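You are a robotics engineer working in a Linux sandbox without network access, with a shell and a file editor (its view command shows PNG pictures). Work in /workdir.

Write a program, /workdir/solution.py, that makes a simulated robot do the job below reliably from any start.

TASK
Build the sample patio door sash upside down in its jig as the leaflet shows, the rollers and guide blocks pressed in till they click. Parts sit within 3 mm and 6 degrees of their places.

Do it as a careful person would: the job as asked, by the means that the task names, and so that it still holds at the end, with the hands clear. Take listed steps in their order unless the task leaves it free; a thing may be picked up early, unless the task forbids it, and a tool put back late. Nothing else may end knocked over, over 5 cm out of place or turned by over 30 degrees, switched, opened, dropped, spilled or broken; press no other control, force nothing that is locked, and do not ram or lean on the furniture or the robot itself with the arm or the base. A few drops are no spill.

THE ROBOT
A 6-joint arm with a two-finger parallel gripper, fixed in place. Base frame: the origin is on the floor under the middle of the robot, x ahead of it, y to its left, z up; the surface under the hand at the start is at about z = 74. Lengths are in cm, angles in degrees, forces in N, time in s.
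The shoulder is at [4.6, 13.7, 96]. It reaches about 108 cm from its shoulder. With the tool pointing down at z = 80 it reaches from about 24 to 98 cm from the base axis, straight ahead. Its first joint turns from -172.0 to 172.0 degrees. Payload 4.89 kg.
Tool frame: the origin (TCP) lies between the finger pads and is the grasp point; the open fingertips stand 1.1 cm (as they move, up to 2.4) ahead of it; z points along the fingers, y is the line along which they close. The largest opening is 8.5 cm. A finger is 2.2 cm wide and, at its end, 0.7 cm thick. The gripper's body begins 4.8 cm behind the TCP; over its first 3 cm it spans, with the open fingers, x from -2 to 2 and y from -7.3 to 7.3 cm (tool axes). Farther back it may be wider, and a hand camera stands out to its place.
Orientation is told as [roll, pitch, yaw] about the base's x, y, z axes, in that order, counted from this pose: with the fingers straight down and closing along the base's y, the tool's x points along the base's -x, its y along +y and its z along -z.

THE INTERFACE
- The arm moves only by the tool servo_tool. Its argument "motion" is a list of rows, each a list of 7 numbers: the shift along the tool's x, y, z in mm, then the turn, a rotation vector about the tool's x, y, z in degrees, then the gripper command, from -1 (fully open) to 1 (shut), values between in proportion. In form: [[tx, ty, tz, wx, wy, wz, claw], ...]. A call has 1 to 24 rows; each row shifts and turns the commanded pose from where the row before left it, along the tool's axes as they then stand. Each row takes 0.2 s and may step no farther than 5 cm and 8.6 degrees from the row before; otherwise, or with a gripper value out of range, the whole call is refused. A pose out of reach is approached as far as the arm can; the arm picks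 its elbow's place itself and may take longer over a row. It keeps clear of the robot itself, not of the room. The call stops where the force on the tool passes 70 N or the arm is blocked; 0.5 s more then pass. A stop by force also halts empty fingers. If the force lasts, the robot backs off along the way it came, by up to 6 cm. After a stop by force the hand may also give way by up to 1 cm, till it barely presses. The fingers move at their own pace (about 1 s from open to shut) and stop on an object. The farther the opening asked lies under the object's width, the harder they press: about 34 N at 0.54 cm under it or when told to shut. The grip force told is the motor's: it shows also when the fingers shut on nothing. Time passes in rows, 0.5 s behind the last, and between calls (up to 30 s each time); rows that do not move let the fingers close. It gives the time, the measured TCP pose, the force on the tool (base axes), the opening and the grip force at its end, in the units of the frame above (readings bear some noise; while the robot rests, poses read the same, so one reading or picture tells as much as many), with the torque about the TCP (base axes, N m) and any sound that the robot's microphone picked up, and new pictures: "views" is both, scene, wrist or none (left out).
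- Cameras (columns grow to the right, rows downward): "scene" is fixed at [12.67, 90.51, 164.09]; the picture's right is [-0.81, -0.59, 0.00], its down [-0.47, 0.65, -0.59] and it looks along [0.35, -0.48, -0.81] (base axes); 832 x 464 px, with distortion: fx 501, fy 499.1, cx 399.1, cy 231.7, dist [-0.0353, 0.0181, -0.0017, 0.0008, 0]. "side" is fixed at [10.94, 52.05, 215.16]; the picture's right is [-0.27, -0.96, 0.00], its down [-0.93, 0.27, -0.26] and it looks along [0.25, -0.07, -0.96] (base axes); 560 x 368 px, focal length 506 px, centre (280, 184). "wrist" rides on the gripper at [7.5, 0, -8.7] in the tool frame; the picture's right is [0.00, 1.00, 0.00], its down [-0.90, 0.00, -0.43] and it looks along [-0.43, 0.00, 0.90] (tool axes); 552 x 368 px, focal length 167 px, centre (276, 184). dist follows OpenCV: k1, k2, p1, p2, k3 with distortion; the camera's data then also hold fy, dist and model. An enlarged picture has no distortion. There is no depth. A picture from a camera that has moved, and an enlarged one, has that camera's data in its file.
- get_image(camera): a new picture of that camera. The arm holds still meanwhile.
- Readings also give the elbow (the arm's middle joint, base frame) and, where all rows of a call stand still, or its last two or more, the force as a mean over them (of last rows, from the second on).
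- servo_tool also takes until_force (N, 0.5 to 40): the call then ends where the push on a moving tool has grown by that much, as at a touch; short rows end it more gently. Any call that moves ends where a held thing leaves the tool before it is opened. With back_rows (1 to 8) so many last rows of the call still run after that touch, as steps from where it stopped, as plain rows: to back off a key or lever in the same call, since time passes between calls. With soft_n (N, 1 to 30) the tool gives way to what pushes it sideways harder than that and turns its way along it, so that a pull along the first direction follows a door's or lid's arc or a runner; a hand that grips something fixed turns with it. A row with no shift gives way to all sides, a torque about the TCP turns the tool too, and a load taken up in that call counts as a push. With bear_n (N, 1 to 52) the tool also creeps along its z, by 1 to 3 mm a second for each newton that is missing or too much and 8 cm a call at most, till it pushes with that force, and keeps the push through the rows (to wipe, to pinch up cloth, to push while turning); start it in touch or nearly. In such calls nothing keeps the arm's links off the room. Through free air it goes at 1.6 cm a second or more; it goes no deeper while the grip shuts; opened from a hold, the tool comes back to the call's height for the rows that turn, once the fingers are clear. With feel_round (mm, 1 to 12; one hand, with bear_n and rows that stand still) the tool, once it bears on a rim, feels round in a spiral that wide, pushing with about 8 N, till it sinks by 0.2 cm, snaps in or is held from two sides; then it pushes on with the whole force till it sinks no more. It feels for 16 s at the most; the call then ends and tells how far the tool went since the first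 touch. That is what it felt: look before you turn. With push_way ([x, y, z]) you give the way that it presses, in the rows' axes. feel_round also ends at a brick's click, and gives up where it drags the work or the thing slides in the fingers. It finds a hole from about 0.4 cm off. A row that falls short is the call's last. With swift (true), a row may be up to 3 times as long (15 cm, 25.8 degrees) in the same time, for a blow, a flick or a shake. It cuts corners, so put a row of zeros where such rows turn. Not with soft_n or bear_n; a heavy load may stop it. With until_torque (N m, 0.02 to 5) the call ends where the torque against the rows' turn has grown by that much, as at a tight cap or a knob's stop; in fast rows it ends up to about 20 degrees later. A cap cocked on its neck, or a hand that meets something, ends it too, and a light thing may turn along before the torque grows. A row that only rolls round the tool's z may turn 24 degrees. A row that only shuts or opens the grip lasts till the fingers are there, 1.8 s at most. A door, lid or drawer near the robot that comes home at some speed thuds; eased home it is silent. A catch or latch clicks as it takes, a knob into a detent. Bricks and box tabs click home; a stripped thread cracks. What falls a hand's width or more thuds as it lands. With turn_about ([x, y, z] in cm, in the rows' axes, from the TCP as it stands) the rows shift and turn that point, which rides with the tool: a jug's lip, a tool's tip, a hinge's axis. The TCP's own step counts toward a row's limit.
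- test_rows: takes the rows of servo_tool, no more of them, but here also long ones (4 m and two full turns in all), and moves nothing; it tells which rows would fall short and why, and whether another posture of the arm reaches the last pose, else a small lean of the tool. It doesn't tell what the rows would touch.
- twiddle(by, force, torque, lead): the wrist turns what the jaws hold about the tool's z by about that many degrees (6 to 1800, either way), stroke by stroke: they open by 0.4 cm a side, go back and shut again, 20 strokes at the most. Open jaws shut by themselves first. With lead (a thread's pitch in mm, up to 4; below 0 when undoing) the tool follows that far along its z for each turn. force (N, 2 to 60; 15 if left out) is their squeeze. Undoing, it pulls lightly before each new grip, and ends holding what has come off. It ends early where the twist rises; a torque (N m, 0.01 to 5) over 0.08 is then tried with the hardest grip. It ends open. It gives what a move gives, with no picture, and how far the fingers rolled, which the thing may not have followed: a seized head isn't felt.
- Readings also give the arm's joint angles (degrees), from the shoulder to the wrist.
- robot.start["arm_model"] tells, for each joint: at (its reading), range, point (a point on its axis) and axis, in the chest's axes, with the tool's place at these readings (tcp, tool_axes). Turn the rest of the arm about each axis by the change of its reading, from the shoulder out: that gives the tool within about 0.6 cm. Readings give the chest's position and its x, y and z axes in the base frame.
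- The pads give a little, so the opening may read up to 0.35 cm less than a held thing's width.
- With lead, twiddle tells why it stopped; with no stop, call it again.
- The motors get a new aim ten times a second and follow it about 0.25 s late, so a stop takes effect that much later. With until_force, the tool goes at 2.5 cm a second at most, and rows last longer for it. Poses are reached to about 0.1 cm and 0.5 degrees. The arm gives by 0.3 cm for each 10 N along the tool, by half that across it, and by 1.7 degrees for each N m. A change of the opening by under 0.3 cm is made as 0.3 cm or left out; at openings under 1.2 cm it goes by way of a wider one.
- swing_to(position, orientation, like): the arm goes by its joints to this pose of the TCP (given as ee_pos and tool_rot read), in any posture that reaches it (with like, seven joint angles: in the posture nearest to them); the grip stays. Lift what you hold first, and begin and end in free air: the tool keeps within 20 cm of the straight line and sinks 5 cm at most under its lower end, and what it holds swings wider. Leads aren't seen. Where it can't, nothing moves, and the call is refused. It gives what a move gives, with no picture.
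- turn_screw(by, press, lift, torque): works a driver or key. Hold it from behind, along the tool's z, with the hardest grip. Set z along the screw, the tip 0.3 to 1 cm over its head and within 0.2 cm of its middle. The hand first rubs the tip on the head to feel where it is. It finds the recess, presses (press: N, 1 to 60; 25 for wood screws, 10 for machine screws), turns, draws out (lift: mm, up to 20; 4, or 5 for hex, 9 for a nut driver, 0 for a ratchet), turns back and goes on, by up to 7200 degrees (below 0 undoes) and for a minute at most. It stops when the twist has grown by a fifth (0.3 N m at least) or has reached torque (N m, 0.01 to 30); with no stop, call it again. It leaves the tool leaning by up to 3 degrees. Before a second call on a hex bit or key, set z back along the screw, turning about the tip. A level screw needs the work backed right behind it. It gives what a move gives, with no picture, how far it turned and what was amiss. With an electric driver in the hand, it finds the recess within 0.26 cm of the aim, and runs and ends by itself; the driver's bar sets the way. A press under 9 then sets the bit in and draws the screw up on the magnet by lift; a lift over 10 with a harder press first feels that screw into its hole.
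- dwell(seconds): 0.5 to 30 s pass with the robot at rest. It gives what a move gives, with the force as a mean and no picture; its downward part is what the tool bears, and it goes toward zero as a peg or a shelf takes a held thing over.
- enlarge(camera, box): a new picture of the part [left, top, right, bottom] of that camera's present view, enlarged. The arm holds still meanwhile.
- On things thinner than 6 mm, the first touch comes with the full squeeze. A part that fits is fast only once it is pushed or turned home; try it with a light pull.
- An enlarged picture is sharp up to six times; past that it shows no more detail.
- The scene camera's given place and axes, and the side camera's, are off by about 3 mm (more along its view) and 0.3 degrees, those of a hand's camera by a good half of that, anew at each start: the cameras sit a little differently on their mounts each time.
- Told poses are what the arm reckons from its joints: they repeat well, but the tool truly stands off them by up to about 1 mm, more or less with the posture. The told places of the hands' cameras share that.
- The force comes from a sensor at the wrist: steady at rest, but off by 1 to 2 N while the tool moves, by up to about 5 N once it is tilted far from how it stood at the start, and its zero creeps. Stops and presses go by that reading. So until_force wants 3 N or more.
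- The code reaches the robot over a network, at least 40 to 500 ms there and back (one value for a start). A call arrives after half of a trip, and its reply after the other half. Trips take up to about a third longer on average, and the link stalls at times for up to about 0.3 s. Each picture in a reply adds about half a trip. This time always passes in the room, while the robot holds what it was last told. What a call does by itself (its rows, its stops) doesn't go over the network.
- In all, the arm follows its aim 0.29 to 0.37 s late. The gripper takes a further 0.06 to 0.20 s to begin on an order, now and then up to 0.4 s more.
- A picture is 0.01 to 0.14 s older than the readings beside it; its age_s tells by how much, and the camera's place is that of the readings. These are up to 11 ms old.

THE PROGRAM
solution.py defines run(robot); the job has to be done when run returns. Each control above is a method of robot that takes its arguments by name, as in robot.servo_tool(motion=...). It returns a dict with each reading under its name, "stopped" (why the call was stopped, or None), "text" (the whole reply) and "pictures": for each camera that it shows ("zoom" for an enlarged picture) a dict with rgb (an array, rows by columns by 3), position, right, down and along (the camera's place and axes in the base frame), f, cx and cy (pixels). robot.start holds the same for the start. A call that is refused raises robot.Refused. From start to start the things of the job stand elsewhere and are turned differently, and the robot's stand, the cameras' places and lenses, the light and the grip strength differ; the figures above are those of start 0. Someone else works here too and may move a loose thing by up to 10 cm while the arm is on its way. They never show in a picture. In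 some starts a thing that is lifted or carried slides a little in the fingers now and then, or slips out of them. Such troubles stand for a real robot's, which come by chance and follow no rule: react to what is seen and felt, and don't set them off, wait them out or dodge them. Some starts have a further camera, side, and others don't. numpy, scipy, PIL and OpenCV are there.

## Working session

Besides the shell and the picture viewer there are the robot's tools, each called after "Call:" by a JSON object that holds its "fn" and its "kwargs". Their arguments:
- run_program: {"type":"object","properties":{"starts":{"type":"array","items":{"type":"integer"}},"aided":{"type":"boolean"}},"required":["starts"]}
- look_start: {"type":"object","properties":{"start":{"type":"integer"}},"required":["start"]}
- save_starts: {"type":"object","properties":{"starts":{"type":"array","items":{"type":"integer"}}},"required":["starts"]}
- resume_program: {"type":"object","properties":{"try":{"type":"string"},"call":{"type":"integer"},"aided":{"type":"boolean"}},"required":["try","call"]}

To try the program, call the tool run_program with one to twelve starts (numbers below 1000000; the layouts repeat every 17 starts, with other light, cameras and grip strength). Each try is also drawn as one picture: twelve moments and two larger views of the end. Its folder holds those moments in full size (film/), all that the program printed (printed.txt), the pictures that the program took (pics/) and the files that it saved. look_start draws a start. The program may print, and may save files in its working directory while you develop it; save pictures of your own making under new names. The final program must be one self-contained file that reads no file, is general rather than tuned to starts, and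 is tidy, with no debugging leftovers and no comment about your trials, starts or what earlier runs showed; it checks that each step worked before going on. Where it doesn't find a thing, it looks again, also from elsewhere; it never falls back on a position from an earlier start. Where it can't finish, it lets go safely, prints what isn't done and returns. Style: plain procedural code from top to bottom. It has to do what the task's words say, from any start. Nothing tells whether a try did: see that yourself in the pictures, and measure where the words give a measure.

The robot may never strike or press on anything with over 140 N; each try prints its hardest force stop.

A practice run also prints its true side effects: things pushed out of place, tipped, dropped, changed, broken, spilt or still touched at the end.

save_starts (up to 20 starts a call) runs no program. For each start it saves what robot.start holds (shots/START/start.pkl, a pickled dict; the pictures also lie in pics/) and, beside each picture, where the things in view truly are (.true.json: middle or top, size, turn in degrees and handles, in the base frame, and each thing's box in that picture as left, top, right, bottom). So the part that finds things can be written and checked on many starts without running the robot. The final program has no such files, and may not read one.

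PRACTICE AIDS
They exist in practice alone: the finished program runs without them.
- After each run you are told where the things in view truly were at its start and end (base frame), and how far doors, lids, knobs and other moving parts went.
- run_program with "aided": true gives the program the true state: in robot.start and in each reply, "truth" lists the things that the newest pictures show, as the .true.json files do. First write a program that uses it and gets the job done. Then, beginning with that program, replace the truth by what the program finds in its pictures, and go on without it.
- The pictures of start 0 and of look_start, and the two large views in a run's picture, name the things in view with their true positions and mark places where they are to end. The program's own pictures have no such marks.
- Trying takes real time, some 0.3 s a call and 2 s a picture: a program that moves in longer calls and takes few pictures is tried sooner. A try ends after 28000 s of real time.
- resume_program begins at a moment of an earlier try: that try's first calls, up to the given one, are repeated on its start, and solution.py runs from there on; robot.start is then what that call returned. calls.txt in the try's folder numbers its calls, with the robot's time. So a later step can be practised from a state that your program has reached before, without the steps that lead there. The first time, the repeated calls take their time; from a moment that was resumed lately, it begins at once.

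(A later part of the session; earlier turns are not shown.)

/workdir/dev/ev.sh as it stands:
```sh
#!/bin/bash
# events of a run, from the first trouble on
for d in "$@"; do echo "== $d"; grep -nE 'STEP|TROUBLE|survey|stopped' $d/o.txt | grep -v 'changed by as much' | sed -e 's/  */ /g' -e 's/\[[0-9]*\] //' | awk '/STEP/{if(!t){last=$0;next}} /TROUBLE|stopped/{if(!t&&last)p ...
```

```bash
cd /workdir; cat src/f_task.py
```

```text
# ---------------------------------------------------------------- the steps of the leaflet

def step_of(name, kind, place, bases, depth, yaw=0):
    """place is the part's middle in the jig, bases what it goes into or onto, and depth how far."""
    return Record(name=name, kind=kind, place=frame(place, (0, 0, yaw)), bases=bases, depth=depth, clicks=kind in (ROLLER, GUIDE))


STEPS = [
    step_of('head rail', HEAD_RAIL, (0, 0, 2.4), ['jig'], 1.65),
    step_of('first lower peg', PEG, (-SOCKET, 0, 3.9), ['head rail'], 2.6),
    step_of('second lower peg', PEG, (SOCKET, 0, 3.9), ['head rail'], 2.6),
    step_of('first stile', STILE, (-SOCKET, 0, 10), ['head rail'], 2.4),
    step_of('second stile', STILE, (SOCKET, 0, 10), ['head rail'], 2.4, 180),
    step_of('pane', PANE, (0, 0, 9.9), ['first stile', 'second stile'], 12.8),
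    step_of('first upper peg', PEG, (-SOCKET, 0, 15.9), ['first stile'], 2.6),
    step_of('second upper peg', PEG, (SOCKET, 0, 15.9), ['second stile'], 2.6),
    step_of('roller rail', ROLLER_RAIL, (0, 0, 18.2), ['first stile', 'second stile'], 2.4),
    step_of('first roller', ROLLER, (-ROLLER_POCKET, 0, 19.9), ['roller rail'], 2.35),
    step_of('second roller', ROLLER, (ROLLER_POCKET, 0, 19.9), ['roller rail'], 2.35),
    step_of('first guide block', GUIDE, (-SOCKET, 0, 20.3), ['roller rail'], 1.2),
    step_of('second guide block', GUIDE, (SOCKET, 0, 20.3), ['roller rail'], 1.2),
    step_of('dust seal', SEAL, (0, 0, 20.4), ['roller rail'], 1.2),
]
FITTINGS = {step.name: step for step in STEPS if step.bases == ['roller rail']}
HOVER = 2.0


def goal_of(step):
    """Where a part belongs, going by where the things that take it really stand."""
    bases = [world.built[name] for name in step.bases]
    if len(bases) == 1:
        return bases[0].pose @ inv(bases[0].place) @ step.place
    ends = np.array([base.pose[:3, 3] for base in bases])
    yaw = np.degrees(np.arctan2(*(ends[1] - ends[0])[1::-1]))
    return frame(ends.mean(0) + [0, 0, step.place[2, 3] - bases[0].place[2, 3]], (0, 0, yaw))


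def goals_of(step):
    """The goal in all its equal turns; a small part may also be let go when it is short of its seat."""
    shorts = np.arange(0, step.depth - 0.55, 0.3) if step.name in FITTINGS else [0]
    return [Record(pose=raised(goal_of(step), short) @ turn, turn=turn, short=short,
                   rise=step.depth - short + HOVER, cost=1.5 * short, final=True)
            for turn in step.kind.alike for short in shorts]


# ---------------------------------------------------------------- taking and putting down

def close_ups(thing):
    """Pictures of a part near the fingers, taken at rest. They also tell where the tool is."""
    settle(arm.aim)
    if thing.kind is STILE:
        views = [photo(3, apply(thing.pose, (0, 0, z))) for z in (-5, 5)]
    else:
        views = [photo(3, thing.pose[:3, 3] - [0, 0, 1]) if thing.kind.half[0] < 3 else photo()]
    arm.aim = views[-1].tool
    return views


def identify(thing):
    """Takes a close look at a loose part. Tells whether it lies as was thought."""
    views = close_ups(thing)
    fits = [fit_pose(thing, pose, views, FLAT, (0.5, 0.3, 0.15)) for pose in flips(thing.kind, thing.pose, 0.7)]
    fit = max(fits, key=lambda fit: fit.evidence * (1.15 if fit is fits[0] else 1))
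    note('look', thing.kind.name, show(fit.pose), np.array([f.evidence for f in fits]).round(), float(fit.quality), fit.count, 'shift', np.array(apart(fit.pose, thing.pose)), versus(thing, fit.pose))  #DEV
    if fit.quality < (0.45 if thing.kind.half.max() > 3 else 0.38) or fit.count < 10:
        world.things = others(thing)
        raise Trouble(f'the {thing.kind.name} is not where it was')
    as_thought = fit is fits[0] and (apart(fit.pose, thing.pose) < (0.6, 8)).all()
    thing.pose = fit.pose
    return as_thought


def pick(plan):
    """Takes a part and lifts it. Does not where a close look calls for another plan."""
    thing = plan.thing
    set_opening(plan.width + plan.play)
    travel(standoff(thing.kind, thing.pose, thing.pose @ plan.tool, plan.width))
    if not (thing.kind is PANE and world.by_edge or identify(thing)):
        return False
    tool = thing.pose @ plan.tool
    above = standoff(thing.kind, thing.pose, tool, plan.width)
    arrived = settle(above) and move(tool, step=0.5, until_force=8)
    if arrived:
        set_opening(0)
    widest = max(plan.width, 2 * extent(inv(plan.tool) @ thing.kind.bulk)[1])
    if not (arrived and plan.width - 0.35 - 1.6 * (plan.skew > 0) < arm.opening < widest + 0.35):
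        world.failed_grips.append(tool)
        set_opening(plan.width + plan.play)
        move(above)
        raise Trouble(f'the fingers did not get {"hold of" if arrived else "through to"} the {thing.kind.name}')
    arm.hold = arm.grip = inv(plan.tool)
    arm.load, arm.contact, arm.down, arm.snapped = thing, apply(arm.grip, plan.contact), -tool[2, :3], False
    if not move(raised(arm.aim, lift_of(thing)), step=0.75):
        raise Trouble(f'the {thing.kind.name} did not come up')
    return True


def face_view(pane):
    """A picture of the held pane from the fixed camera, in a list, since the hand's camera sees it edge on."""
    base = min((t for t in world.things if t.kind in (JIG, HOLDER)), key=lambda t: apart(t.pose, pane.pose)[0])
    view = scene_photo((pane.pose + base.pose)[:3, 3] / 2 + [0, 0, 2], 38)
    return [view] if calibrate_scene(view, [t for t in others(pane) if apart(t.pose, base.pose)[0] < 16]) else []


def fit_held(views, wide=False):
    """Fits the held part to pictures. It may have slid between the pads, and where it fits badly or wide is set, turned.

    A guide block or the seal shows too little of itself to tell more than its shift to the side.
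    """
    load, pivot = arm.load, arm.aim @ frame(arm.contact)
    small = load.kind in (GUIDE, SEAL)

    def fit_from(x, z, angle):
        freedom = (0.05, 0.01, 0, 0, 0, 0) if small else (0.2, 0.04, 0.15, 0.1, 2 if angle else 0.4, 0.3)
        pose = pivot @ frame((x, 0, z), (0, angle, 0)) @ inv(pivot) @ load.pose
        return fit_pose(load, pose, views, freedom, (0.4, 0.25, 0.12, 0.08, 0.05)[small:], pivot)

    near = list(itertools.product((-0.5, 0, 0.5), [0] if small else (0, 0.4, 0.9)))
    far = [length * arm.down[::2] for length in np.arange(0.9, 1.5 + 2 * (fingertip(arm.opening) - arm.contact[2]), 0.4)]
    fit = fit_from(0, 0, 0)
    for shifts, angles, gain, enough in ((near, [0], 0.06, 0.68 + wide), (far, [0], 0.1, 0.45 + wide),
                                         (near + far, (-12, -5, 5, 12), 0.06, 0.5), (near, range(-90, 91, 6), 0.15, 0)):
        slid = max((fit_from(*shift, angle) for shift in shifts for angle in angles), key=lambda fit: fit.quality * (fit.count > 12))
        note('  alt', float(fit.quality), float(slid.quality), np.array(apart(fit.pose, slid.pose)), versus(load, slid.pose))  #DEV
        fit = slid if slid.quality > fit.quality + gain else fit
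        if small or fit.quality > enough:
            break
    change = inv(pivot) @ fit.pose @ inv(load.pose) @ pivot  #DEV
    note('hold', load.kind.name, change[:3, 3], turn_of(change), float(fit.quality), fit.count, versus(load, fit.pose), 'prior', versus(load, load.pose)[:26])  #DEV
    return fit


def measure_hold(wide=False, sag=0):
    """Finds how the part lies in the fingers now, if it hangs lower by sag. Gives the pictures from the hand's camera."""
    load = arm.load
    load.pose = arm.aim @ arm.hold
    views = close_ups(load)
    faces = face_view(load) if load.kind is PANE else []
    if faces or load.kind is not PANE:
        load.pose = raised(arm.aim @ arm.grip, -sag)
        load.pose = fit_held(views + faces, wide).pose
    arm.hold = inv(arm.aim) @ load.pose
    return views


def release(play=1.2):
    """Opens the fingers, lifts them off whatever they touch and draws them back from the part."""
    thing, width = arm.load, arm.opening
    thing.pose, arm.load = arm.aim @ arm.hold, None
    set_opening(width + play)
    move(raised(arm.aim, 0.6), raised(arm.aim, 0.6), standoff(thing.kind, thing.pose, raised(arm.aim, 0.6), width), step=1)


def put_down(rest, square=True):
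    """Sets the held part on the bench. It is measured first if it is held square."""
    thing = arm.load
    travel(raised(rest.pose, rest.rise) @ inv(arm.hold))
    if square:
        measure_hold()
    seat = rest.pose @ inv(arm.hold)
    settle(raised(seat, rest.rise - 0.9))
    move(raised(seat, -0.4), step=0.2, until_force=4)
    release(1.2 if square else 2)
    thing.pose = rest.pose
    identify(thing)


# ---------------------------------------------------------------- fitting a part

TRIALS = [(0, 0, 0), (0, 0, 0), (0.15, 0, 0), (-0.15, 0, 0), (0, 0.15, 0), (0, -0.15, 0), (0, 0, 1), (0, 0, -1),
          (0.15, 0.15, 0), (-0.15, -0.15, 0), (0.15, -0.15, 0), (-0.15, 0.15, 0)]


def height_over(pose):
    return arm.reply['ee_pos'][2] - pose[2, 3]


def line_up(step, turn, trial, views):
    """Measures what takes the held part, and brings that over its place. Gives the tool's pose at the seat."""
    for base in (world.built[name] for name in step.bases):
        fit = fit_pose(base, base.pose, views, (0.03, 0.03, 0, 0, 0, 0.1), (0.25, 0.12, 0.08))
        note('base', base.kind.name, (fit.pose - base.pose)[:3, 3], apart(fit.pose, base.pose)[1], float(fit.quality), fit.count, versus(base, fit.pose))  #DEV
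        if fit.quality > 0.4 and camera_of(views[0])[2, 2] < -0.5:
            base.pose = fit.pose
    seat = goal_of(step) @ frame((*trial[:2], 0), (0, 0, trial[2])) @ turn @ inv(arm.hold)
    if not usable([raised(seat, step.depth - 0.6)], hand_boxes(arm.opening), obstacles(), 0)[0]:
        raise Trouble(f'the {step.name} has slid too far in the fingers')
    move(raised(seat, step.depth + 1.5))
    settle(raised(seat, step.depth + 0.8))
    return seat


def enter(step, seat):
    """Lowers the held part into the mouth of its place. Tells whether it went in."""
    move(raised(seat, step.depth - 0.6), step=0.125, until_force=5)
    note('ENTRY', step.name, step.depth - height_over(seat))  #DEV
    if step.kind is not PANE or height_over(seat) > step.depth - 0.35:
        return height_over(seat) < step.depth - 0.35
    # A pane that catches by a corner turns between the pads, and the wrist feels little of it.
    free_force = arm.reply['ft_force'][2]
    move(raised(seat, step.depth - 1.8), step=0.25, until_force=5)
    arm.load.pose = arm.aim @ arm.hold
    faces = face_view(arm.load)
    if not faces and arm.reply['ft_force'][2] > free_force + 2.5:
        raise Trouble('the pane catches where it cannot be seen')
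    return not faces or apart(fit_held(faces, wide=True).pose, arm.load.pose)[1] < 3


def insert(step, goal):
    """Leads the held part into its place and lets go of it."""
    travel(raised(goal.pose, goal.rise) @ inv(arm.hold))
    sag = 0
    for count, trial in enumerate(TRIALS):
        seat = line_up(step, goal.turn, trial, measure_hold(count % 2, sag))
        if enter(step, seat):
            move(raised(seat, goal.short or -0.2), step=0.5 if step.depth > 5 else 0.25, until_force=10)
            note('MISS', height_over(seat), 'short', goal.short)  #DEV
            if height_over(seat) < max(min(1.2, step.depth - 0.7), goal.short + 0.25):
                release()
                return
        if step.kind in (GUIDE, SEAL):
            sag = np.clip(sag + height_over(seat) - step.depth, 0, 0.8)
        move(raised(seat, step.depth + 1.5), step=0.75)
    raise Trouble(f'the {step.name} would not go in')


def shut_fingers():
    """Shuts the empty fingers, to push with them."""
    set_opening(0)
    if arm.opening > 0.3:
        set_opening(arm.opening + 2)
        raise Trouble('something is between the fingers')


def hand_over(spot, yaws):
    """The tool with its shut fingertips on a spot on top of the sash, in the yaw and lean that are easiest to get to."""
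    axis = unit(np.cross(spot[:3, 3] - arm.shoulder, [0, 0, 1]))
    leans = np.repeat([0, 5, 10, 15], len(yaws))
    tools = np.array([frame(turn=axis * lean) @ spot @ turned(z=yaw) @ POINTING_DOWN for lean, yaw in zip(leans, itertools.cycle(yaws))])
    for tool in tools:
        corners = np.c_[rectangle(1.1, 0.7), np.zeros(4)] @ tool[:3, :3].T
        touching = corners[corners[:, 2] < corners[:, 2].min() + 0.04].mean(0)
        tool[:3, 3] = spot[:3, 3] - fingertip(0) * tool[:3, 2] - touching * [0.7, 0.7, 1]
    swing = np.abs(joints_for(tools)[0] - joints_for(arm.aim)[0]).max(1)
    good = joints_for(tools)[1] & usable(raised(tools, 3.5), hand_boxes(0), obstacles(), 0.3)
    return tools[(swing + 40 * leans + 2000 * ~good).argmin()]


def press(step, thing):
    """Pushes a part home with the shut fingertips, and feels whether it is at its seat."""
    rail = step.kind in (HEAD_RAIL, ROLLER_RAIL)
    shut_fingers()
    for x in (-8.6, 8.6) if rail else (0,):
        top = hand_over(goal_of(step) @ frame((x, 0, step.kind.half[2])), (90, -90) if rail else (0, 180))
        above = raised(top, max(thing.pose[2, 3] - goal_of(step)[2, 3], 0) + 2)
        travel(above)
        settle(above)
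        move(raised(top, -0.6), step=0.2, until_force=7)
        note('PRESS', step.name, 7, height_over(top), show(top))  #DEV
        for force in (20, 32, 40) if step.clicks and -0.4 < height_over(top) < 0.5 else ():
            if not arm.snapped:
                move(raised(top, -2), step=0.15, until_force=force)
                note('PRESS', step.name, force, height_over(top), arm.snapped)  #DEV
        height = height_over(top)
        move(raised(top, max(height, 0) + 2.5))
    if not -0.3 < height < 0.22:
        raise Trouble(f'the {step.name} is not at its seat')
    thing.pose = goal_of(step)


def slide(pane, shift):
    """Bears on the middle of a lying pane with the shut fingertips, slides it along and looks where it has got to."""
    top = hand_over(frame(pane.pose[:3, 3] + [0, 0, PANE.half[1]]), (0, 90, 180, 270))
    shut_fingers()
    travel(raised(top, 3.5))
    move(raised(top, -1), step=0.2, until_force=4)
    strokes = int(norm(shift) / 11) + 1
    for _ in range(strokes):
        send(line(arm.aim, frame(shift / strokes) @ arm.aim, 0.5), dict(bear_n=6, until_force=20))
        arm.aim = arm.told
    move(raised(arm.aim, 1), raised(arm.aim, 12))
    pane.pose = frame(shift) @ settled(PANE, pane.pose)
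    pane.pose = fit_pose(pane, pane.pose, close_ups(pane), FLAT, (2, 1, 0.5)).pose
    identify(pane)


def count_as_built(step, thing):
    """Counts a step as done. A fitting that gave no click is looked at from the side."""
    thing.built, thing.place, world.built[step.name] = True, step.place, thing
    world.things = others(thing) + [thing]
    if step.name in FITTINGS and not (step.clicks and arm.snapped):
        check_fittings()


def side_views(spot):
    """Two pictures of a spot on the sash from the robot's side, which show how high things stand."""
    views = [look_from(spot + world.bench[:3, :3] @ [-18, side, 12], spot, 0) for side in (-9, 9)]
    return [view for view in views if view]


def fit_in_place(step, thing, views, heights):
    """Fits a part at some heights over its seat, by the edges that an empty place would not show as well."""
    goal = goal_of(step)
    mouth = goal @ box((-13, 13), (-2, 2), (-20, min(step.depth, 2.6) + 0.25 - step.kind.half[2]))
    fit = max((fit_pose(thing, raised(goal, height), views, (0.05, 0.05, 0.1, 0.5, 0.5, 0.5), (0.3, 0.2, 0.12), masks=[mouth])
               for height in heights), key=lambda fit: fit.evidence)
    note('in place?', step.name, (fit.pose - goal)[:3, 3], turn_of(inv(goal) @ fit.pose), float(fit.quality), fit.count, versus(thing, fit.pose))  #DEV
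    return fit


def check_fittings():
    """Looks whether the sash stands upright with all that was put into its roller rail at its seat."""
    top = apply(world.built['roller rail'].pose, (0, 0, ROLLER_RAIL.half[2]))
    views = side_views(top)
    if right_sash(views):
        views = side_views(top)
    for name in [name for name in FITTINGS if name in world.built]:
        thing = world.built[name]
        fit = fit_in_place(FITTINGS[name], thing, views, [0])
        if views and (fit.quality < 0.45 or fit.pose[2, 3] > thing.pose[2, 3] + 0.25):
            world.things = others(world.built.pop(name))
            raise Trouble(f'the {name} is not at its seat')


def finish(step, thing):
    """Sees that a part is in its place, presses it home where that is needed, and counts it as built."""
    thing.pose = goal_of(step)
    views = close_ups(thing)
    fit = max((fit_pose(thing, raised(thing.pose, height), views, (0.05, 0.05, 0.2, 0.5, 0.5, 0.5), (0.3, 0.2, 0.12, 0.08))
               for height in (0, 0.5, 1)), key=lambda fit: fit.quality)
    note('placed', step.name, (fit.pose - thing.pose)[:3, 3], turn_of(inv(thing.pose) @ fit.pose), float(fit.quality), fit.count, versus(thing, fit.pose))  #DEV
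    if step.clicks or fit.quality < 0.5 or not same_pose(step.kind, fit.pose, thing.pose, 0.25, 2 if step.kind.half[0] < 3 else 1):
        thing.pose = fit.pose
        press(step, thing)
    else:
        thing.pose = fit_pose(thing, thing.pose, views, (0.05, 0.05, 0, 0, 0, 0.5), (0.3, 0.12, 0.08)).pose
    count_as_built(step, thing)


def shifting_plan(thing):
    """The best way to bring a part to where it can be taken better, or None. A part is lifted twice at most for that."""
    if thing.kind is PANE:
        return min(sliding_plans(thing), key=lambda plan: plan.cost, default=None) if world.by_edge else None
    plan = first_with_a_way(shifting_plans(thing)) if thing.shifts < 2 else None
    thing.shifts += plan is not None
    return plan


def plan_for(step):
    """The best next grip for a step. Of several parts it prefers the one that the sash will hem in most."""
    loose = [thing for thing in loose_parts() if thing.kind is step.kind]
    if not loose:
        raise Trouble(f'no {step.kind.name} was found')
    later = [cost_later(thing.kind, thing.pose) * (len(loose) > 1) for thing in loose]
    plans = []
    for planner in (direct_plans, regrip_plans):
        for thing, hemmed in zip(loose, later):
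            for plan in planner(thing, goals_of(step)):
                plan.cost += max(later) - hemmed
                plans.append(plan)
        best = first_with_a_way(plans)
        if best and best.cost < HOPELESS:
            break
    parts = loose_parts()
    gaps = clearance(np.array([t.pose @ t.kind.bulk[None] for t in parts]), np.array([t.pose @ t.kind.bulk for t in loose]), 8)
    for k in np.argsort(gaps)[:(gaps < 8).sum()]:
        best = best or shifting_plan(parts[k])
    if best is None:
        raise Trouble(f'there is no way to take the {step.name}')
    return best


def plan_for_room():
    """A plan to shift a part that could not be taken from where it is once the sash stands, or None."""
    for thing in loose_parts():
        if thing.kind is not STILE and cost_later(thing.kind, thing.pose) == HOPELESS:
            plan = shifting_plan(thing)
            if plan:
                return plan
    return None


def work_on(step):
    """Moves a part on by one grip: to its place, or to where it can be taken better."""
    world.keep_out = keep_out_around(world.bench)
    world.by_edge = step.kind is PANE and any(thing.kind is PANE and abs(thing.pose[2, 1]) > 0.1 for thing in world.things)
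    plan = (step.name == 'first stile' and plan_for_room()) or plan_for(step)
    if plan.slide is not None:
        note('SLIDE', show(plan.thing.pose), plan.slide, float(plan.cost))  #DEV
        return slide(plan.thing, plan.slide)
    note('STEP', step.name, plan.thing.kind.name, float(plan.cost), 'pick', show(plan.thing.pose @ plan.tool), 'place', show(plan.goal.pose @ plan.tool), plan.width, plan.skew, plan.goal.final)  #DEV
    if not pick(plan):
        return
    if plan.goal.final:
        insert(step, plan.goal)
        finish(step, plan.thing)
    else:
        put_down(plan.goal, square=not plan.skew)


# ---------------------------------------------------------------- recovering

SURVEY_SHIFTS = (0, 4, -4)


def search_all(views):
    for kinds in ([HOLDER], [HEAD_RAIL, ROLLER_RAIL, PANE, STILE], [PEG, ROLLER, GUIDE, SEAL]):
        search(kinds, views)
    find_fallen(views)


def survey(shift):
    """Looks over the bench, forgets the loose things that have gone and finds those that are missing."""
    views = survey_views(shift)
    if right_sash(views):
        raise Trouble('the sash had tipped')
    for thing in world.things:
        if not thing.built and thing.kind is not LEAFLET:
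            fit = fit_pose(thing, thing.pose, views, FLAT, (0.3, 0.2))
            thing.pose, thing.quality = fit.pose, fit.quality
            if fit.quality < .6: note('   refit', thing.kind.name, float(fit.quality), versus(thing, fit.pose))  #DEV
    world.things = [t for t in world.things if t.built or t.kind is LEAFLET or t.quality > 0.5]
    search_all(views)
    note('survey: missing', [k.name for k, _ in STOCK if missing(k)], [(t.kind.name, versus(t, t.pose)) for t in world.things if off(t)])  #DEV


def right_sash(views):
    """Pushes the sash upright with the fingers if it has tipped against the side of the jig. Tells whether it had."""
    top = world.built.get('roller rail') or world.built.get('pane')
    if top is None:
        return False
    foot = world.jig.pose @ frame((0, 0, 0.8))
    fits = [fit_pose(top, foot @ turned(x=lean) @ inv(foot) @ top.pose, views, (0, 0.1, 0.1, 3, 0, 0), (0.8, 0.4, 0.2), foot)
            for lean in (0, -5, 5, -10, 10)]
    leaning = max(fits, key=lambda fit: fit.evidence).pose
    note('lean', apart(leaning, top.pose), np.array([f.evidence for f in fits]), versus(top, leaning))  #DEV
    if apart(leaning, top.pose)[1] < 2.5:
        return False
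    grip = frame((0, 0, top.kind.half[2]))
    upright = raised(hand_over(top.pose @ grip, (0, 180)), -2.8)
    between = frame(0.6 * ((leaning - top.pose) @ grip)[:3, 3] * [1, 1, 0]) @ upright
    set_opening(FULL_OPENING)
    travel(raised(between, 7))
    if move(between, upright, step=0.5, until_force=10):
        for opening in np.linspace(7, 2 * top.kind.half[1] + 0.4, 5):
            set_opening(opening)
        set_opening(5)
    move(raised(arm.aim, 7))
    return True


def look_in_place(step):
    """Looks whether a part that is not on the bench has got into its place, and if so finishes the step."""
    thing = part_of(step.kind, goal_of(step))
    views = side_views(apply(thing.pose, (0, 0, step.kind.half[2])))
    fit = fit_in_place(step, thing, views, np.arange(0, min(step.depth, 2.4), 0.4))
    if fit.quality > 0.45:
        thing.pose, arm.snapped = fit.pose, False
        press(step, thing)
        count_as_built(step, thing)


def lay_aside():
    """Puts the held part on the bench, whichever way it can be put down with the grip that it has."""
    thing = arm.load
    move(raised(arm.aim, 3), step=1, until_force=12)
    measure_hold(wide=True)
    for rest in sorted(resting_places(thing), key=lambda rest: rest.cost + (rest.pose @ inv(arm.hold))[2, 2] * 10):
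        tool = rest.pose @ inv(arm.hold)
        if (usable([tool], hand_boxes(arm.opening + 1.2), obstacles(), 0.05)[0]
                and route(arm.aim, raised(tool, rest.rise), carried_boxes(), obstacles())):
            return put_down(rest)
    raise Trouble(f'there is no place to put the {thing.kind.name} down')


def lower_and_release():
    move(raised(arm.aim, world.top - lowest(arm.aim @ carried_boxes())), step=0.5, until_force=4)
    release()


def withdraw():
    """Raises the empty hand above all that is on the bench."""
    rise = max(world.top + 24 - arm.aim[2, 3], 4)
    inward = unit((arm.shoulder - arm.aim[:3, 3]) * [1, 1, 0])
    for shift in ([0, 0, rise], inward * 8 + [0, 0, rise], inward * 16 + [0, 0, rise], [0, 0, 4]):
        if joints_for(frame(shift) @ arm.aim)[1][0] and route(arm.aim, frame(shift) @ arm.aim, carried_boxes(), obstacles()):
            return travel(frame(shift) @ arm.aim)


def recover(step, count):
    if arm.load and count > 4:
        lower_and_release()
    if arm.load:
        lay_aside()
    withdraw()
    survey(SURVEY_SHIFTS[count % 3])
    if missing(step.kind):
        look_in_place(step)


# ---------------------------------------------------------------- the job

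def look_around():
    """Finds the bench, the leaflet, the jig and the parts."""
    world.bench = find_bench(world.whole_view)
    unknown = [box((9, 24), (-5, 42), (0, 15)), box((13, 24), (-5, 42), (0, 31)), box((-24, 24), (-42, 42), (0, 15))]
    world.keep_out = np.concatenate([keep_out_around(world.bench), world.bench @ np.array(unknown)])
    for shift in SURVEY_SHIFTS:
        views = survey_views(shift)
        world.things = find_leaflet(views)
        if world.things:
            search([JIG], views)
        if not missing(JIG):
            break
    else:
        raise Trouble('the leaflet and the jig were not found')
    world.leaflet, world.jig = world.things
    world.built['jig'] = world.jig
    world.jig.built, world.jig.place = True, np.eye(4)
    middle = world.jig.pose[:3, 3]
    calibrate(views + [view for view in (look_from(middle + [0, 0, 28], middle, yaw) for yaw in (-100, -15, 70, 155)) if view])
    world.top = world.bench[2, 3] = world.jig.pose[2, 3]
    world.bench = refine_bench(views)
    world.keep_out = keep_out_around(world.bench)
    search_all(views)
    world.upset = any(missing(kind) for kind, _ in STOCK)


def steps_left():
    return [step for step in STEPS if step.name not in world.built]


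def build():
    """Does the steps in their order. After a trouble it looks over the bench again."""
    turns, troubles = collections.Counter(), collections.Counter()
    while steps_left():
        step = steps_left()[0]
        turns[step.name] += 1
        if turns[step.name] > 30 or troubles[step.name] > 7:
            raise Trouble(f'the {step.name} could not be brought to its place')
        try:
            if world.upset:
                recover(step, troubles[step.name] - 1)
                world.upset = False
            else:
                work_on(step)
        except Trouble as trouble:
            print(f'At the {step.name}: {trouble}.')
            note('TROUBLE', trouble)  #DEV
            troubles[step.name] += 1
            world.upset = True
        dump(step.name + ' built' * (step.name in world.built) + ' upset' * world.upset)  #DEV


def stand_down():
    """Lets go of what is held, on the bench if that can be done, and takes the hand away."""
    for action in (lay_aside, lower_and_release, withdraw):
        try:
            if arm.load or action is withdraw:
                action()
        except (Trouble, robot.Refused) as trouble:
            print('While clearing away:', trouble)


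def run(the_robot):
    global robot
    robot = the_robot
    robot = Counted(the_robot)  #DEV
    vars(arm).update(reply=robot.start, claw=-1.0, opening=FULL_OPENING, load=None, snapped=False,
                     mount_error=np.eye(4), shoulder=np.array([6.0, 0, 96]))
    arm.whole_view = view_of(robot.start['pictures']['wrist'], True)
    arm.aim = arm.whole_view.tool
    vars(world).update(top=74.0, scene_error=np.eye(4), things=[], built={}, failed_grips=[], upset=False, by_edge=False)
    world.whole_view = view_of(robot.start['pictures']['scene'], False)
    for kind, _ in STOCK[2:]:
        kind.grips = grips_of(kind)
    try:
        look_around()
        build()
    except (Trouble, robot.Refused) as trouble:
        print('Stopped:', trouble)
    stand_down()
    print('Not done: ' + ', '.join(step.name for step in steps_left()) if steps_left() else 'The sash is built.')
```

```bash
cd /workdir; cat src/e_grasp.py; cat dev/m_drop.py dev/m_drop1.py
```

```text
# ---------------------------------------------------------------- choosing a grip

HOPELESS = 16


def handles_of(kind, axis):
    """The blocks of a part that the pads can pinch along one of its axes, and spots on it to aim them at."""
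    if kind.half[axis] > 3 or (axis == 2 and kind not in (HEAD_RAIL, ROLLER_RAIL, SEAL)):
        return [], []
    if kind is ROLLER:
        wheel = [box((-1.2, 1.2), (-0.42, 0.42), (0.5, 1.7))] if axis == 1 else []
        return [kind.bulk] + wheel, [(0, 0, z) for z in (-0.7, -0.35, 0, 0.6, 1.2)]
    if kind is GUIDE:
        return [box((-1.1, 1.1), (-1.1, 1.1), (0.1, 0.9)), box((-0.68, 0.68), (-0.68, 0.68), (-1.1, 0.1))], [(0, 0, 0.5)]
    if kind is SEAL and axis == 2:
        return [box((-1.7, 1.7), (-0.6, 0.6), (-1.2, 1.13))], [(0, 0, 0)]
    if kind is SEAL:
        return [box((-1.8, 1.8), (-0.7, 0.7), (-1.2, 0)), box((-1.67, 1.67), (-0.57, 0.57), (0, 1))], [(0, 0, -0.6), (0, 0, 0.6)]
    ends = np.array([-1, 1]) * (kind.half[2] - 1)
    if kind is PANE:
        return [kind.bulk], [(x, 0, 0.9 * z) for x in (-6, -3, 0, 3, 6) for z in ends] + [(-7.2, 0, 0), (7.2, 0, 0)]
    if kind in (HEAD_RAIL, ROLLER_RAIL):
        return [kind.bulk], [(x, 0, z) for x in (-3, 0, 3) for z in ends]
    return [kind.bulk], [(0, 0, z) for z in (*ends, *ends / 2, 0)]


def grips_of(kind):
    """The ways to hold a part: tool poses in its frame, with width, middle of the contact and a cost."""
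    pad = grid(frame((0, 0, -1.8), (90, 0, 0)), 1.1, 1.8, 0.2).reshape(-1, 3)
    grips = []
    for axis, across in enumerate((turned(z=90), turned(), turned(x=90))):
        blocks, spots = handles_of(kind, axis)
        for spot, angle, depth in itertools.product(spots, range(0, 360, 15), (-0.3, 0, 0.3, 0.6, 0.9, 1.2)):
            tips = frame(spot * (1 - np.eye(3)[axis])) @ across @ turned(y=angle) @ frame((0, 0, depth))
            points = apply(tips, pad)
            widths = np.max([(np.abs(np.delete(apply(inv(b), points), axis, 1)) < 1).all(1) * 2 * b[axis, axis] for b in blocks], 0)
            touching = points[widths > max(widths.max() - 0.05, 0)]
            area = 0.04 * len(touching)
            tool = tips @ frame((0, 0, -fingertip(widths.max())))
            if area > 0.7 and clearance((tool @ hand_boxes(widths.max())[:4])[None], kind.boxes)[0] > 1:
                grips += [(tool @ turn, widths.max(), touching.mean(0), 2.5 / area + 0.1 * widths.max()) for turn in HALF_TURN]
    tools, widths, contacts, costs = map(np.array, zip(*grips))
    return Record(tools=tools, widths=widths, contacts=contacts, costs=costs, skews=0 * costs)


def standoff(kind, pose, tool, width):
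    """The tool drawn back along its fingers till they are clear of a part."""
    rise = (pose[2, 3] + np.abs(pose[2, :3]) @ kind.half + 2.5) - (tool[..., 2, 3] + fingertip(width) * tool[..., 2, 2])
    back = tool.copy()
    back[..., :3, 3] -= tool[..., :3, 2] * np.clip(rise / np.maximum(-tool[..., 2, 2], 0.5), 4, 9)[..., None]
    return back


def rough_grips(thing):
    """Grips that only do to shift a part: near the ends of a rail, or turned about the upright against a smaller part's faces."""
    grips = thing.kind.grips
    offsets, yaws = np.array([(x, 0) for x in (0, -6.5, 6.5)] if thing.kind.half[0] > 3 else [(0, a) for a in (0, 15, -15, 30, -30, 45)]).T
    changes = [frame((offset, 0, 0), yaw * thing.pose[2, :3]) for offset, yaw in zip(offsets, yaws)]
    tools = np.concatenate([change @ grips.tools for change in changes])
    contacts = np.concatenate([apply(change, grips.contacts) for change in changes])
    skews = np.repeat(np.abs(yaws), len(grips.tools))
    spans = 2 * extent(inv(tools) @ thing.kind.bulk)[:, 1]
    widths = np.where(skews > 0, np.ceil(2 * spans) / 2, np.tile(grips.widths, len(yaws)))
    costs = np.tile(grips.costs, len(yaws)) + 0.15 * skews + np.where(widths < 7.1, 0, np.inf)
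    return Record(tools=tools, widths=widths, contacts=contacts, costs=costs, skews=skews)


def grip_costs(kind, grips, pose, rise, play, things):
    """What speaks against each grip on a part at a pose among things: lean, tight room, leverage and a poor view.

    rise is how far the part goes straight up from there, play how much wider the fingers open.
    """
    tools = pose @ grips.tools
    lean = np.degrees(np.arccos(np.clip(-tools[:, 2, 2], -1, 1)))
    sight = unit(pose[:3, 3] - (tools @ NOMINAL_MOUNT)[:, :3, 3])
    costs = (lean / 30) ** 1.5 + 1.2 * (1 + sight[:, 2]) + 0.6 * norm((grips.contacts @ pose[:3, :3].T)[:, :2], axis=1)
    tips = tools[:, 2, 3] + fingertip(grips.widths) * tools[:, 2, 2] - 1.1 * np.abs(tools[:, 2, 0])
    costs[(lean > 93) | (tips < world.top + 0.1) | np.isinf(grips.costs)] = np.inf
    tight = np.concatenate([t.pose @ t.kind.boxes for t in things if t.built or t.kind is HOLDER])
    loose = np.concatenate([world.keep_out] + [t.pose @ t.kind.boxes for t in things if not (t.built or t.kind is HOLDER)])
    back = standoff(kind, pose, tools, grips.widths)
    middle = tools.copy()
    middle[:, :3, 3] = (tools + back)[:, :3, 3] / 2
    widths, which = np.unique(grips.widths, return_inverse=True)
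    gaps = np.full((2, len(tools)), 1.5)
    for poses, extra in ((tools, 0), (tools, play), (middle, play), (back, play), (frame((0, 0, rise)) @ tools, 0)):
        left = np.nonzero(np.isfinite(costs))[0]
        if not len(left):
            break
        joints, reached = joints_for(poses[left])
        costs[left] += np.where(reached, 0.02 * np.maximum(35 - joints[:, 2], 0), np.inf)
        joints, left = joints[reached], left[reached]
        boxes = arm_boxes(joints, np.array([hand_boxes(min(w + extra, FULL_OPENING)) for w in widths])[which[left]])
        gaps[:, left] = np.minimum(gaps[:, left], [np.minimum(clearance(boxes, tight, 1.5), off_bench(boxes)),
                                                   clearance(boxes, loose, 1.5)])
        costs[(gaps[0] < 0.13) | (gaps[1] < 0.2)] = np.inf
    return costs + 3 * np.maximum(0.4 - gaps[0], 0) + 2 * (1.5 - gaps[1]) ** 2


def lift_of(thing):
    return 3.0 if thing.kind is PANE else 1.5


def sash_before(kind):
    """The parts of the sash as they will stand when the last part of a kind is fetched."""
    count = max(index for index, step in enumerate(STEPS) if step.kind is kind)
    return [Record(kind=step.kind, pose=world.jig.pose @ step.place, built=True) for step in STEPS[:count]]


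def cost_later(kind, pose):
    """What it will cost to take a part at a pose beside the grown sash."""
    things = [t for t in world.things if t.kind in (JIG, HOLDER, LEAFLET)] + sash_before(kind)
    return min((kind.grips.costs + grip_costs(kind, kind.grips, pose, 1.5, 1.6, things)).min(), HOPELESS)


def free_spots(thing, count):
    """Roomy spots on the bench within easy reach."""
    spots = np.array([frame(p) for p in grid(world.bench, BENCH_DEPTH / 2 - 8, BENCH_WIDTH / 2 - 10, 2).reshape(-1, 3)])
    room = clearance(spots[:, None] @ box((-0.1, 0.1), (-0.1, 0.1), (0, 12)), obstacles(thing), 13)
    worth = room - 0.2 * np.maximum(np.abs(norm(spots[:, :2, 3] - arm.shoulder[:2], axis=1) - 58) - 8, 0)
    worth -= 0.05 * norm(spots[:, :2, 3] - thing.pose[:2, 3], axis=1)
    chosen = []
    for _ in range(count):
        chosen.append(spots[worth.argmax()])
        worth[norm(spots[:, :3, 3] - chosen[-1][:3, 3], axis=1) < 14] = -np.inf
    return chosen


def resting_places(thing, ways=FACES_UP):
    """Poses in which a part can be put down to be taken again: on the bench, or for the pane in its holder."""
    kind, around, places = thing.kind, obstacles(thing), []
    if kind is PANE:
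        return [Record(pose=standing(kind, turned(y=90 * k), raised(t.pose, BOARD) @ turn), rise=4, cost=3 + k % 2, final=False)
                for t in world.things if t.kind is HOLDER for k in range(4) for turn in HALF_TURN]
    for spot, way, yaw in itertools.product(free_spots(thing, 3), ways, range(0, 360, 30)):
        passed = np.linspace(thing.pose[:3, 3], spot[:3, 3], 12)
        detour = 0.03 * norm(passed[0] - passed[-1]) + 0.5 * (norm(passed - world.jig.pose[:3, 3], axis=1) < 12).sum()
        pose = standing(kind, way, spot @ turned(z=yaw))
        half = np.abs(way[:3, :3]) @ kind.half
        steady = half[:2].min() / half[2] > 0.1 and not on_wheel(kind, pose)
        on_bench = (np.abs(apply(inv(world.bench), pose[:3, 3])) + extent(inv(world.bench) @ pose @ kind.boxes[0]))[0] < BENCH_DEPTH / 2
        if steady and on_bench and clearance((pose @ kind.boxes)[None], around)[0] > 2:
            places.append(Record(pose=pose, rise=1.5, cost=2.5 + detour + 0.4 * half[2] / half[:2].min(), final=False))
    return places


def taking_costs(thing, grips):
    """The cost of taking a part with each grip, and how much wider than the part the fingers then open."""
    wide, narrow = (grip_costs(thing.kind, grips, thing.pose, lift_of(thing), play, others(thing)) + 2 * (2 - play) for play in (2, 1))
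    tools = thing.pose @ grips.tools
    costs = grips.costs + np.minimum(wide, narrow) + 0.002 * np.abs(joints_for(tools)[0] - joints_for(arm.aim)[0]).max(1)
    for failed in world.failed_grips:
        change = np.abs(inv(failed) @ tools)
        costs += 4 * ((change[:, :3, 3].max(1) < 1.5) & (change[:, 1, 1] > 0.9) & (change[:, 2, 2] > 0.9))
    return costs, np.where(wide <= narrow, 2.0, 1.0)


def plans_from(thing, grips, plays, goals, table):
    """The cheapest grips for each goal, from a table of costs."""
    plans = []
    for goal, costs in zip(goals, table):
        for k in np.argsort(costs)[:4]:
            if np.isfinite(costs[k]):
                swing = np.ptp(joints_for(np.array([thing.pose, goal.pose]) @ grips.tools[k])[0], axis=0).max()
                plans.append(Record(thing=thing, goal=goal, cost=costs[k] + 0.002 * swing, tool=grips.tools[k], width=grips.widths[k],
                                    contact=grips.contacts[k], skew=grips.skews[k], play=plays[k], slide=None))
    return plans


def direct_plans(thing, goals):
    """Ways to bring a part to one of its goals with one grip."""
    kind, grips = thing.kind, thing.kind.grips
    taking, plays = taking_costs(thing, grips)
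    table = [taking + grip_costs(kind, grips, goal.pose, goal.rise, 1.2, others(thing)) + goal.cost for goal in goals]
    return plans_from(thing, grips, plays, goals, table)


def regrip_plans(thing, goals):
    """Ways to bring a part to a resting place from which a few more grips lead to one of its goals."""
    kind, grips = thing.kind, thing.kind.grips
    taking, plays = taking_costs(thing, grips)
    rests = resting_places(thing)
    if not rests or np.isinf(taking).all():
        return []
    onward = np.min([grip_costs(kind, grips, goal.pose, goal.rise, 1.2, others(thing)) + goal.cost for goal in goals], 0)
    resting = np.array([grip_costs(kind, grips, rest.pose, rest.rise, 1.6, others(thing)) for rest in rests])
    for _ in range(3):
        via = resting + ((resting + grips.costs + onward).min(1) + [rest.cost for rest in rests])[:, None]
        onward = np.minimum(onward, via.min(0))
    return plans_from(thing, grips, plays, rests, taking + via)


def shifting_plans(thing):
    """Ways to bring a part, the same way up, to a roomier spot."""
    grips = rough_grips(thing)
    taking, plays = taking_costs(thing, grips)
    best = np.argsort(taking)[:60]
    grips = Record(**{name: values[best] for name, values in vars(grips).items()})
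    rests = resting_places(thing, [nearest_way(thing.kind, thing.pose)])
    rests = [rest for rest in rests if apart(rest.pose, thing.pose)[0] > 5 and np.isfinite(taking[best[0]])]
    table = [taking[best] + grip_costs(thing.kind, grips, rest.pose, rest.rise, 1.6, others(thing)) + rest.cost + cost_later(thing.kind, rest.pose)
             for rest in rests]
    return plans_from(thing, grips, plays[best], rests, table)


def sliding_plans(pane):
    """Ways to slide a pane that lies on its face: off what is under it, and after that part way over the bench's edge."""
    start, plans = settled(PANE, pane.pose), []
    propped = (apart(start, pane.pose) > (0.6, 4)).any()
    depth = apply(inv(world.bench), start[:3, 3])[0] + BENCH_DEPTH / 2
    for inset, side in itertools.product((8, 11, 14) if propped else (2.3,), range(-20, 21, 2)) if abs(start[2, 1]) > 0.5 else ():
        shift = world.bench[:3, :3] @ [inset - depth, side, 0]
        passed = np.array([frame(part) @ start @ PANE.boxes * [1, 10, 1, 1] for part in np.linspace(0, shift, 12)])
        gaps = np.array([clearance(passed, obstacle[None]) for obstacle in obstacles(pane)])
        if gaps[:, -1].min() > 0.5 and (gaps > np.minimum(gaps[:, :1], 0.5) - 0.1).all():
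            goal = frame(shift) @ start
            taking = 0 if propped else (PANE.grips.costs + grip_costs(PANE, PANE.grips, goal, 3, 2, others(pane))).min()
            plans.append(Record(thing=pane, slide=shift, cost=taking + 0.15 * norm(shift) - 0.5 * gaps[:, -1].min()))
    return [plan for plan in plans if np.isfinite(plan.cost)]


def first_with_a_way(plans):
    """The cheapest plan for which the arm has a clear way to the part, and with it to the goal."""
    for plan in sorted(plans, key=lambda plan: plan.cost)[:24]:
        thing, goal = plan.thing, plan.goal
        opened = hand_boxes(min(plan.width + plan.play, FULL_OPENING))
        loaded = np.concatenate([hand_boxes(plan.width), inv(plan.tool) @ thing.kind.boxes])
        if (route(arm.aim, standoff(thing.kind, thing.pose, thing.pose @ plan.tool, plan.width), opened, obstacles())
                and route(raised(thing.pose, lift_of(thing)) @ plan.tool, raised(goal.pose, goal.rise) @ plan.tool, loaded, obstacles(thing))):
            return plan
    return None
_send, _travel = send, travel
_drop = Record(after=None, rng=None, counts={})
def travel(goal):
    if arm.load and not getattr(arm.load, 'safe', False):
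        k = arm.load.kind.name
        key = (k, len(world.built))
        if _drop.rng.random() < CHANCE.get(k, 0) and _drop.counts.get(key, 0) < MOST:
            _drop.counts[key] = _drop.counts.get(key, 0) + 1
            c = route(arm.aim, goal, carried_boxes(), obstacles())
            n = sum(len(sweep(a, b, 3)) for a, b in zip(c, c[1:])) if c else 1
            _drop.after = 1 + int(_drop.rng.integers(max(1, min(n - 2, 24))))
    try: _travel(goal)
    finally: _drop.after = None
def send(poses, options):
    if _drop.after is None or not arm.load: return _send(poses, options)
    if len(poses) <= _drop.after - 1:
        _drop.after -= len(poses); return _send(poses, options)
    n, _drop.after = _drop.after, None
    _send(poses[:n], options)
    note('DROP', arm.load.kind.name, show(arm.aim @ arm.hold))
    arm.claw = float(np.clip(1 - 2 * (arm.opening + 1) / FULL_OPENING, -1, 1)); _send(poses[n:n + 3] or [arm.aim], {})
    _send([arm.aim] * 3, {}); arm.claw = 1.0; _send([arm.aim] * 6, {})
    return _send([arm.aim], {})
def build_all():
    """like build, but goes on past independent steps that fail"""
    _drop.rng = np.random.default_rng(SEED + int(world.bench[0, 3] * 7 + world.bench[1, 3] * 100))
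    while True:
        try: return build()
        except Trouble as t:
            step = steps_left()[0]
            note('FAILED', step.name, t); print('FAILED', step.name, t)
            if step.kind not in (ROLLER, GUIDE, SEAL): raise
            _skip.add(step.name); world.upset = True

_skip = set()
def steps_left(): return [s for s in STEPS if s.name not in world.built and s.name not in _skip]
_print = print
def print(*a, **k):
    if k or not str(a[0]).startswith('At the'): _print(*a, **k)
CHANCE={'head rail':.4,'roller rail':.5,'pane':.3,'roller':.45,'guide block':.45,'dust seal':.55,'corner peg':.3,'stile':.35}; MOST=1; SEED=2
_build = build
def build():
    global build
    mine, build = build, _build
    try: build_all()
    finally: build = mine
```

```bash
cd /workdir; N=60 dev/ev.sh runs/059_start0 runs/059_start2; tail -5 runs/059_start0/o.txt | cut -c1-300
```

```text
== runs/059_start0
114:STEP first stile roller 19.69 pick [77.58 35.07 76.44] [180. -15. 45.1] place [75.92 25.23 76.44] [180. -15. 45.] 5.50 45 False
130:TROUBLE the roller slipped out of the fingers
150:survey: missing [] []
152:STEP first stile stile 1.05 pick [67.55 34.11 84.59] [180. 0. 73.2] place [58.66 32.66 88.59] [180. 0. 90.1] 2.60 0.00 True
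178:STEP second stile stile 1.16 pick [62.68 18.95 84.59] [-180. -0. 137.] place [58.65 52.46 88.59] [180. 0. 90.1] 2.60 0.00 True
204:STEP pane pane 1.00 pick [57.12 67.48 87.85] [177.4 -0.1 90. ] place [58.72 42.51 90.26] [180. 0. 90.] 0.60 0.00 True
243:STEP first upper peg corner peg 3.20 pick [51.24 71.8 79.68] [180. 0. 92.6] place [58.73 32.59 93.08] [180. 0. 89.4] 1.60 0.00 True
259:TROUBLE the corner peg slipped out of the fingers
275:survey: missing [] []
277:STEP first upper peg corner peg 4.67 pick [63.96 80.38 79.85] [180. -30. 23.7] place [58.74 33.65 93.25] [-180. -30. -90.6] 1.60 0.00 True
330:STEP second upper peg corner peg 17.98 pick [50.68 39.36 76.93] [-180. 0. -139.5] place [57.31 18.38 76.93] [-180. 0. -150.] 1.60 0.00 False
353:STEP second upper peg corner peg 9.25 pick [54.3 16.64 76.91] [-180. 30. -150.3] place [56.64 52.46 92.61] [180. -60. -0.2] 1.60 0.00 True
243:STEP first upper peg corner peg 3.20 pick [51.24 71.8 79.68] [180. 0. 92.6] place [58.73 32.59 93.08] [180. 0. 89.4] 1.60 0.00 True
369:TROUBLE the corner peg slipped out of the fingers
384:survey: missing [] []
386:STEP second upper peg corner peg 9.41 pick [42.89 22.38 76.91] [180. 30. -47.5] place [56.64 52.46 92.61] [180. -60. -0.2] 1.60 0.00 True
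426:STEP roller rail roller rail 1.34 pick [43.46 39.26 77.39] [-180. 0. -97.4] place [58.71 42.52 93.39] [180. 0. -89.9] 2.60 0.00 True
454:STEP first roller roller 15.12 pick [48.25 22.3 76.5 ] [180. -0. -44.5] place [56.97 37.01 95.69] [-0.3 90. 0. ] 5.00 0.00 True
243:STEP first upper peg corner peg 3.20 pick [51.24 71.8 79.68] [180. 0. 92.6] place [58.73 32.59 93.08] [180. 0. 89.4] 1.60 0.00 True
463:servo 2 [0.08 0.39] t779.6 [48.08, 22.37, 78.01] [0.0, 0.4, 135.4] F[0.8, 0.0, -0.2] w2.92 stopped in row 2: the held thing left the tool; the commanded pose is now t
465:TROUBLE the roller slipped out of the fingers
485:survey: missing [] []
487:STEP first roller roller 15.38 pick [48.49 21.91 76.5 ] [180. -0. -47.9] place [56.97 37.01 95.69] [-0.3 90. 0. ] 5.00 0.00 True
525:STEP second roller roller 20.28 pick [77.21 31.03 76.5 ] [ 180. 0. -175.6] place [74.38 29.47 76.5 ] [ 180. 0. -120.] 5.00 0.00 False
548:STEP second roller roller 13.39 pick [74.32 29.42 76.5 ] [180. 0. 60.] place [56.92 48.01 95.69] [-0.3 90. 0. ] 5.00 0.00 True
655:STEP dust seal dust seal 3.76 pick [43.14 4.06 77.87] [180. -15. -63.6] place [58.75 43.15 97.37] [180. -15. -89.7] 1.14 0.00 True
665:servo 22 [0.08 0.4 ] t1146.3 [52.73, 19.07, 101.76] [-0.3, 14.7, 116.7] F[-0.2, 0.2, -0.2] w0.0 stopped in row 16: the held thing left the tool; the commanded pose is
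== runs/059_start2
34:STEP head rail head rail 3.99 pick [49.15 62.48 77.69] [-180. -30. -94.6] place [63.52 33.51 78.49] [180. -30. -89.9] 2.60 0.00 True
50:TROUBLE the head rail slipped out of the fingers
67:survey: missing [] []
69:STEP head rail head rail 18.79 pick [54.29 48.44 76.93] [-180. 15. -89.9] place [49.83 50.99 85.89] [180. -75. 0.] 3.20 0.00 False
94:STEP head rail head rail 6.68 pick [51.62 49.08 86.71] [-180. 45. -92.2] place [63.52 33.88 78.21] [180. -45. -89.9] 2.60 0.00 True
102:STEP head rail head rail 6.51 pick [51.43 49.29 86.71] [180. 45. -82.4] place [63.52 33.88 78.21] [180. -45. -89.9] 2.60 0.00 True
306:STEP second upper peg corner peg 9.48 pick [52.49 58.52 76.68] [180. -45. 164.9] place [61.52 42.49 93.28] [-180. 45. -179.9] 1.60 0.00 True
324:TROUBLE the corner peg slipped out of the fingers
337:survey: missing [] []
339:STEP second upper peg corner peg 9.50 pick [59.2 55.61 76.68] [180. -45. -52.4] place [63.46 40.55 93.28] [180. 45. -89.9] 1.60 0.00 True
367:STEP roller rail roller rail 1.22 pick [51.68 32.76 77.33] [180. 0. -80.] place [63.51 32.59 93.33] [180. 0. -89.7] 2.60 0.00 True
383:TROUBLE the roller rail slipped out of the fingers
396:survey: missing [] []
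398:STEP roller rail roller rail 1.31 pick [54.97 29.68 77.33] [180. 0. 93.6] place [63.51 32.59 93.33] [-180. 0. 90.3] 2.60 0.00 True
425:STEP first roller roller 16.08 pick [72.96 24.82 76.34] [180. 45. -82.9] place [66.08 9.85 76.79] [180. -45. -30.] 5.00 0.00 False
450:STEP first roller roller 3.33 pick [67.54 9.05 79.13] [-180. 0. -120.2] place [63.53 27.07 97.18] [180. 0. -89.7] 0.84 0.00 True
306:STEP second upper peg corner peg 9.48 pick [52.49 58.52 76.68] [180. -45. 164.9] place [61.52 42.49 93.28] [-180. 45. -179.9] 1.60 0.00 True
468:TROUBLE the roller slipped out of the fingers
484:survey: missing [] []
486:STEP first roller roller 19.90 pick [51.86 18.58 76.44] [180. 0. 58.6] place [51.55 20.64 76.44] [180. 0. 90.] 5.00 0.00 False
508:STEP first roller roller 14.40 pick [51.49 22.07 76.34] [-180. 45. 89.9] place [50.7 19.52 76.79] [-180. -45. 60.] 5.00 0.00 False
535:STEP first roller roller 3.36 pick [51.54 21.04 79.13] [180. -0. 149.9] place [63.53 27.07 97.18] [180. 0. 90.3] 0.84 0.00 True
571:STEP second roller roller 13.30 pick [79.93 5.73 76.44] [-180. 0. -146.4] place [61.65 38.05 95.64] [-0.3 90. 0. ] 5.00 0.00 True
587:TROUBLE the roller slipped out of the fingers
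603:survey: missing [] []
605:STEP second roller roller 13.51 pick [66.17 0.45 76.44] [180. -0. -35.] place [61.65 38.05 95.64] [-0.3 90. 0. ] 5.00 0.00 True
644:STEP first guide block guide block 3.08 pick [74.2 16.24 77.36] [-180. 0. -133.7] place [63.54 22.66 97.16] [180. 0. -89.7] 2.20 0.00 True
678:STEP second guide block guide block 3.12 pick [59.12 3.06 77.36] [180. 0. -72.2] place [63.45 42.52 97.16] [180. 0. 0.3] 2.20 0.00 True
571:STEP second roller roller 13.30 pick [79.93 5.73 76.44] [-180. 0. -146.4] place [61.65 38.05 95.64] [-0.3 90. 0. ] 5.00 0.00 True
694:TROUBLE the guide block slipped out of the fingers
714:survey: missing [] []
716:STEP second guide block guide block 7.65 pick [55.91 3.9 77.28] [-180. 0. -155.5] place [75.56 1.01 77.28] [180. 0. 180.] 1.36 0 False
737:STEP second guide block guide block 7.25 pick [75.59 0.97 77.28] [-180. -0. 179.7] place [79.55 15.01 77.28] [180. 0. 180.] 1.36 0 False
758:TROUBLE there is no way to take the second guide block
770:survey: missing [] []
772:TROUBLE there is no way to take the second guide block
784:survey: missing [] []
786:TROUBLE there is no way to take the second guide block
798:survey: missing [] []
800:TROUBLE there is no way to take the second guide block
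812:survey: missing [] []
814:TROUBLE there is no way to take the second guide block
826:survey: missing [] []
828:TROUBLE there is no way to take the second guide block
840:survey: missing [] []
842:TROUBLE there is no way to take the second guide block
855:survey: missing [] []
857:STEP dust seal dust seal 5.46 pick [59.28 -4.91 77.7 ] [-180. -15. -97.] place [62.98 32.62 97.2 ] [180. -15. 0.3] 3.34 0.00 True
[79]   servo 1  [0.14 0.19] t1167.9 [55.1, 13.96, 77.43] [-0.2, 14.9, -0.1] F[0.3, -0.3, 1.5] w2.21  
[79]   servo 6  [0.13 0.19] t1170.1 [56.15, 13.93, 81.91] [-0.2, 14.9, -0.1] F[0.6, -0.2, 0.4] w2.21  
[79]   servo 3  [0.12 0.24] t1171.7 [56.15, 13.94, 81.93] [-0.2, 14.9, 0.1] F[0.3, -0.2, 0.2] w2.21  
[79] look dust seal [54.57 13.99 75.79] [ 0.9 90.   0. ] [-22. -24. -22. -13. -15. -23.] 0.03 49 shift [ 0.61 90.  ] ERR [-11.83 -11.11   0.59] yaw 179.1/-85.0 tilt 90.0/180
[79]   servo 5  [0.14 0.14] t1174.2 [56.13, 13.87, 97.98] [0.0, 15.0, 0.1] F[0.6, 0.2, 0.2] w2.21  
```

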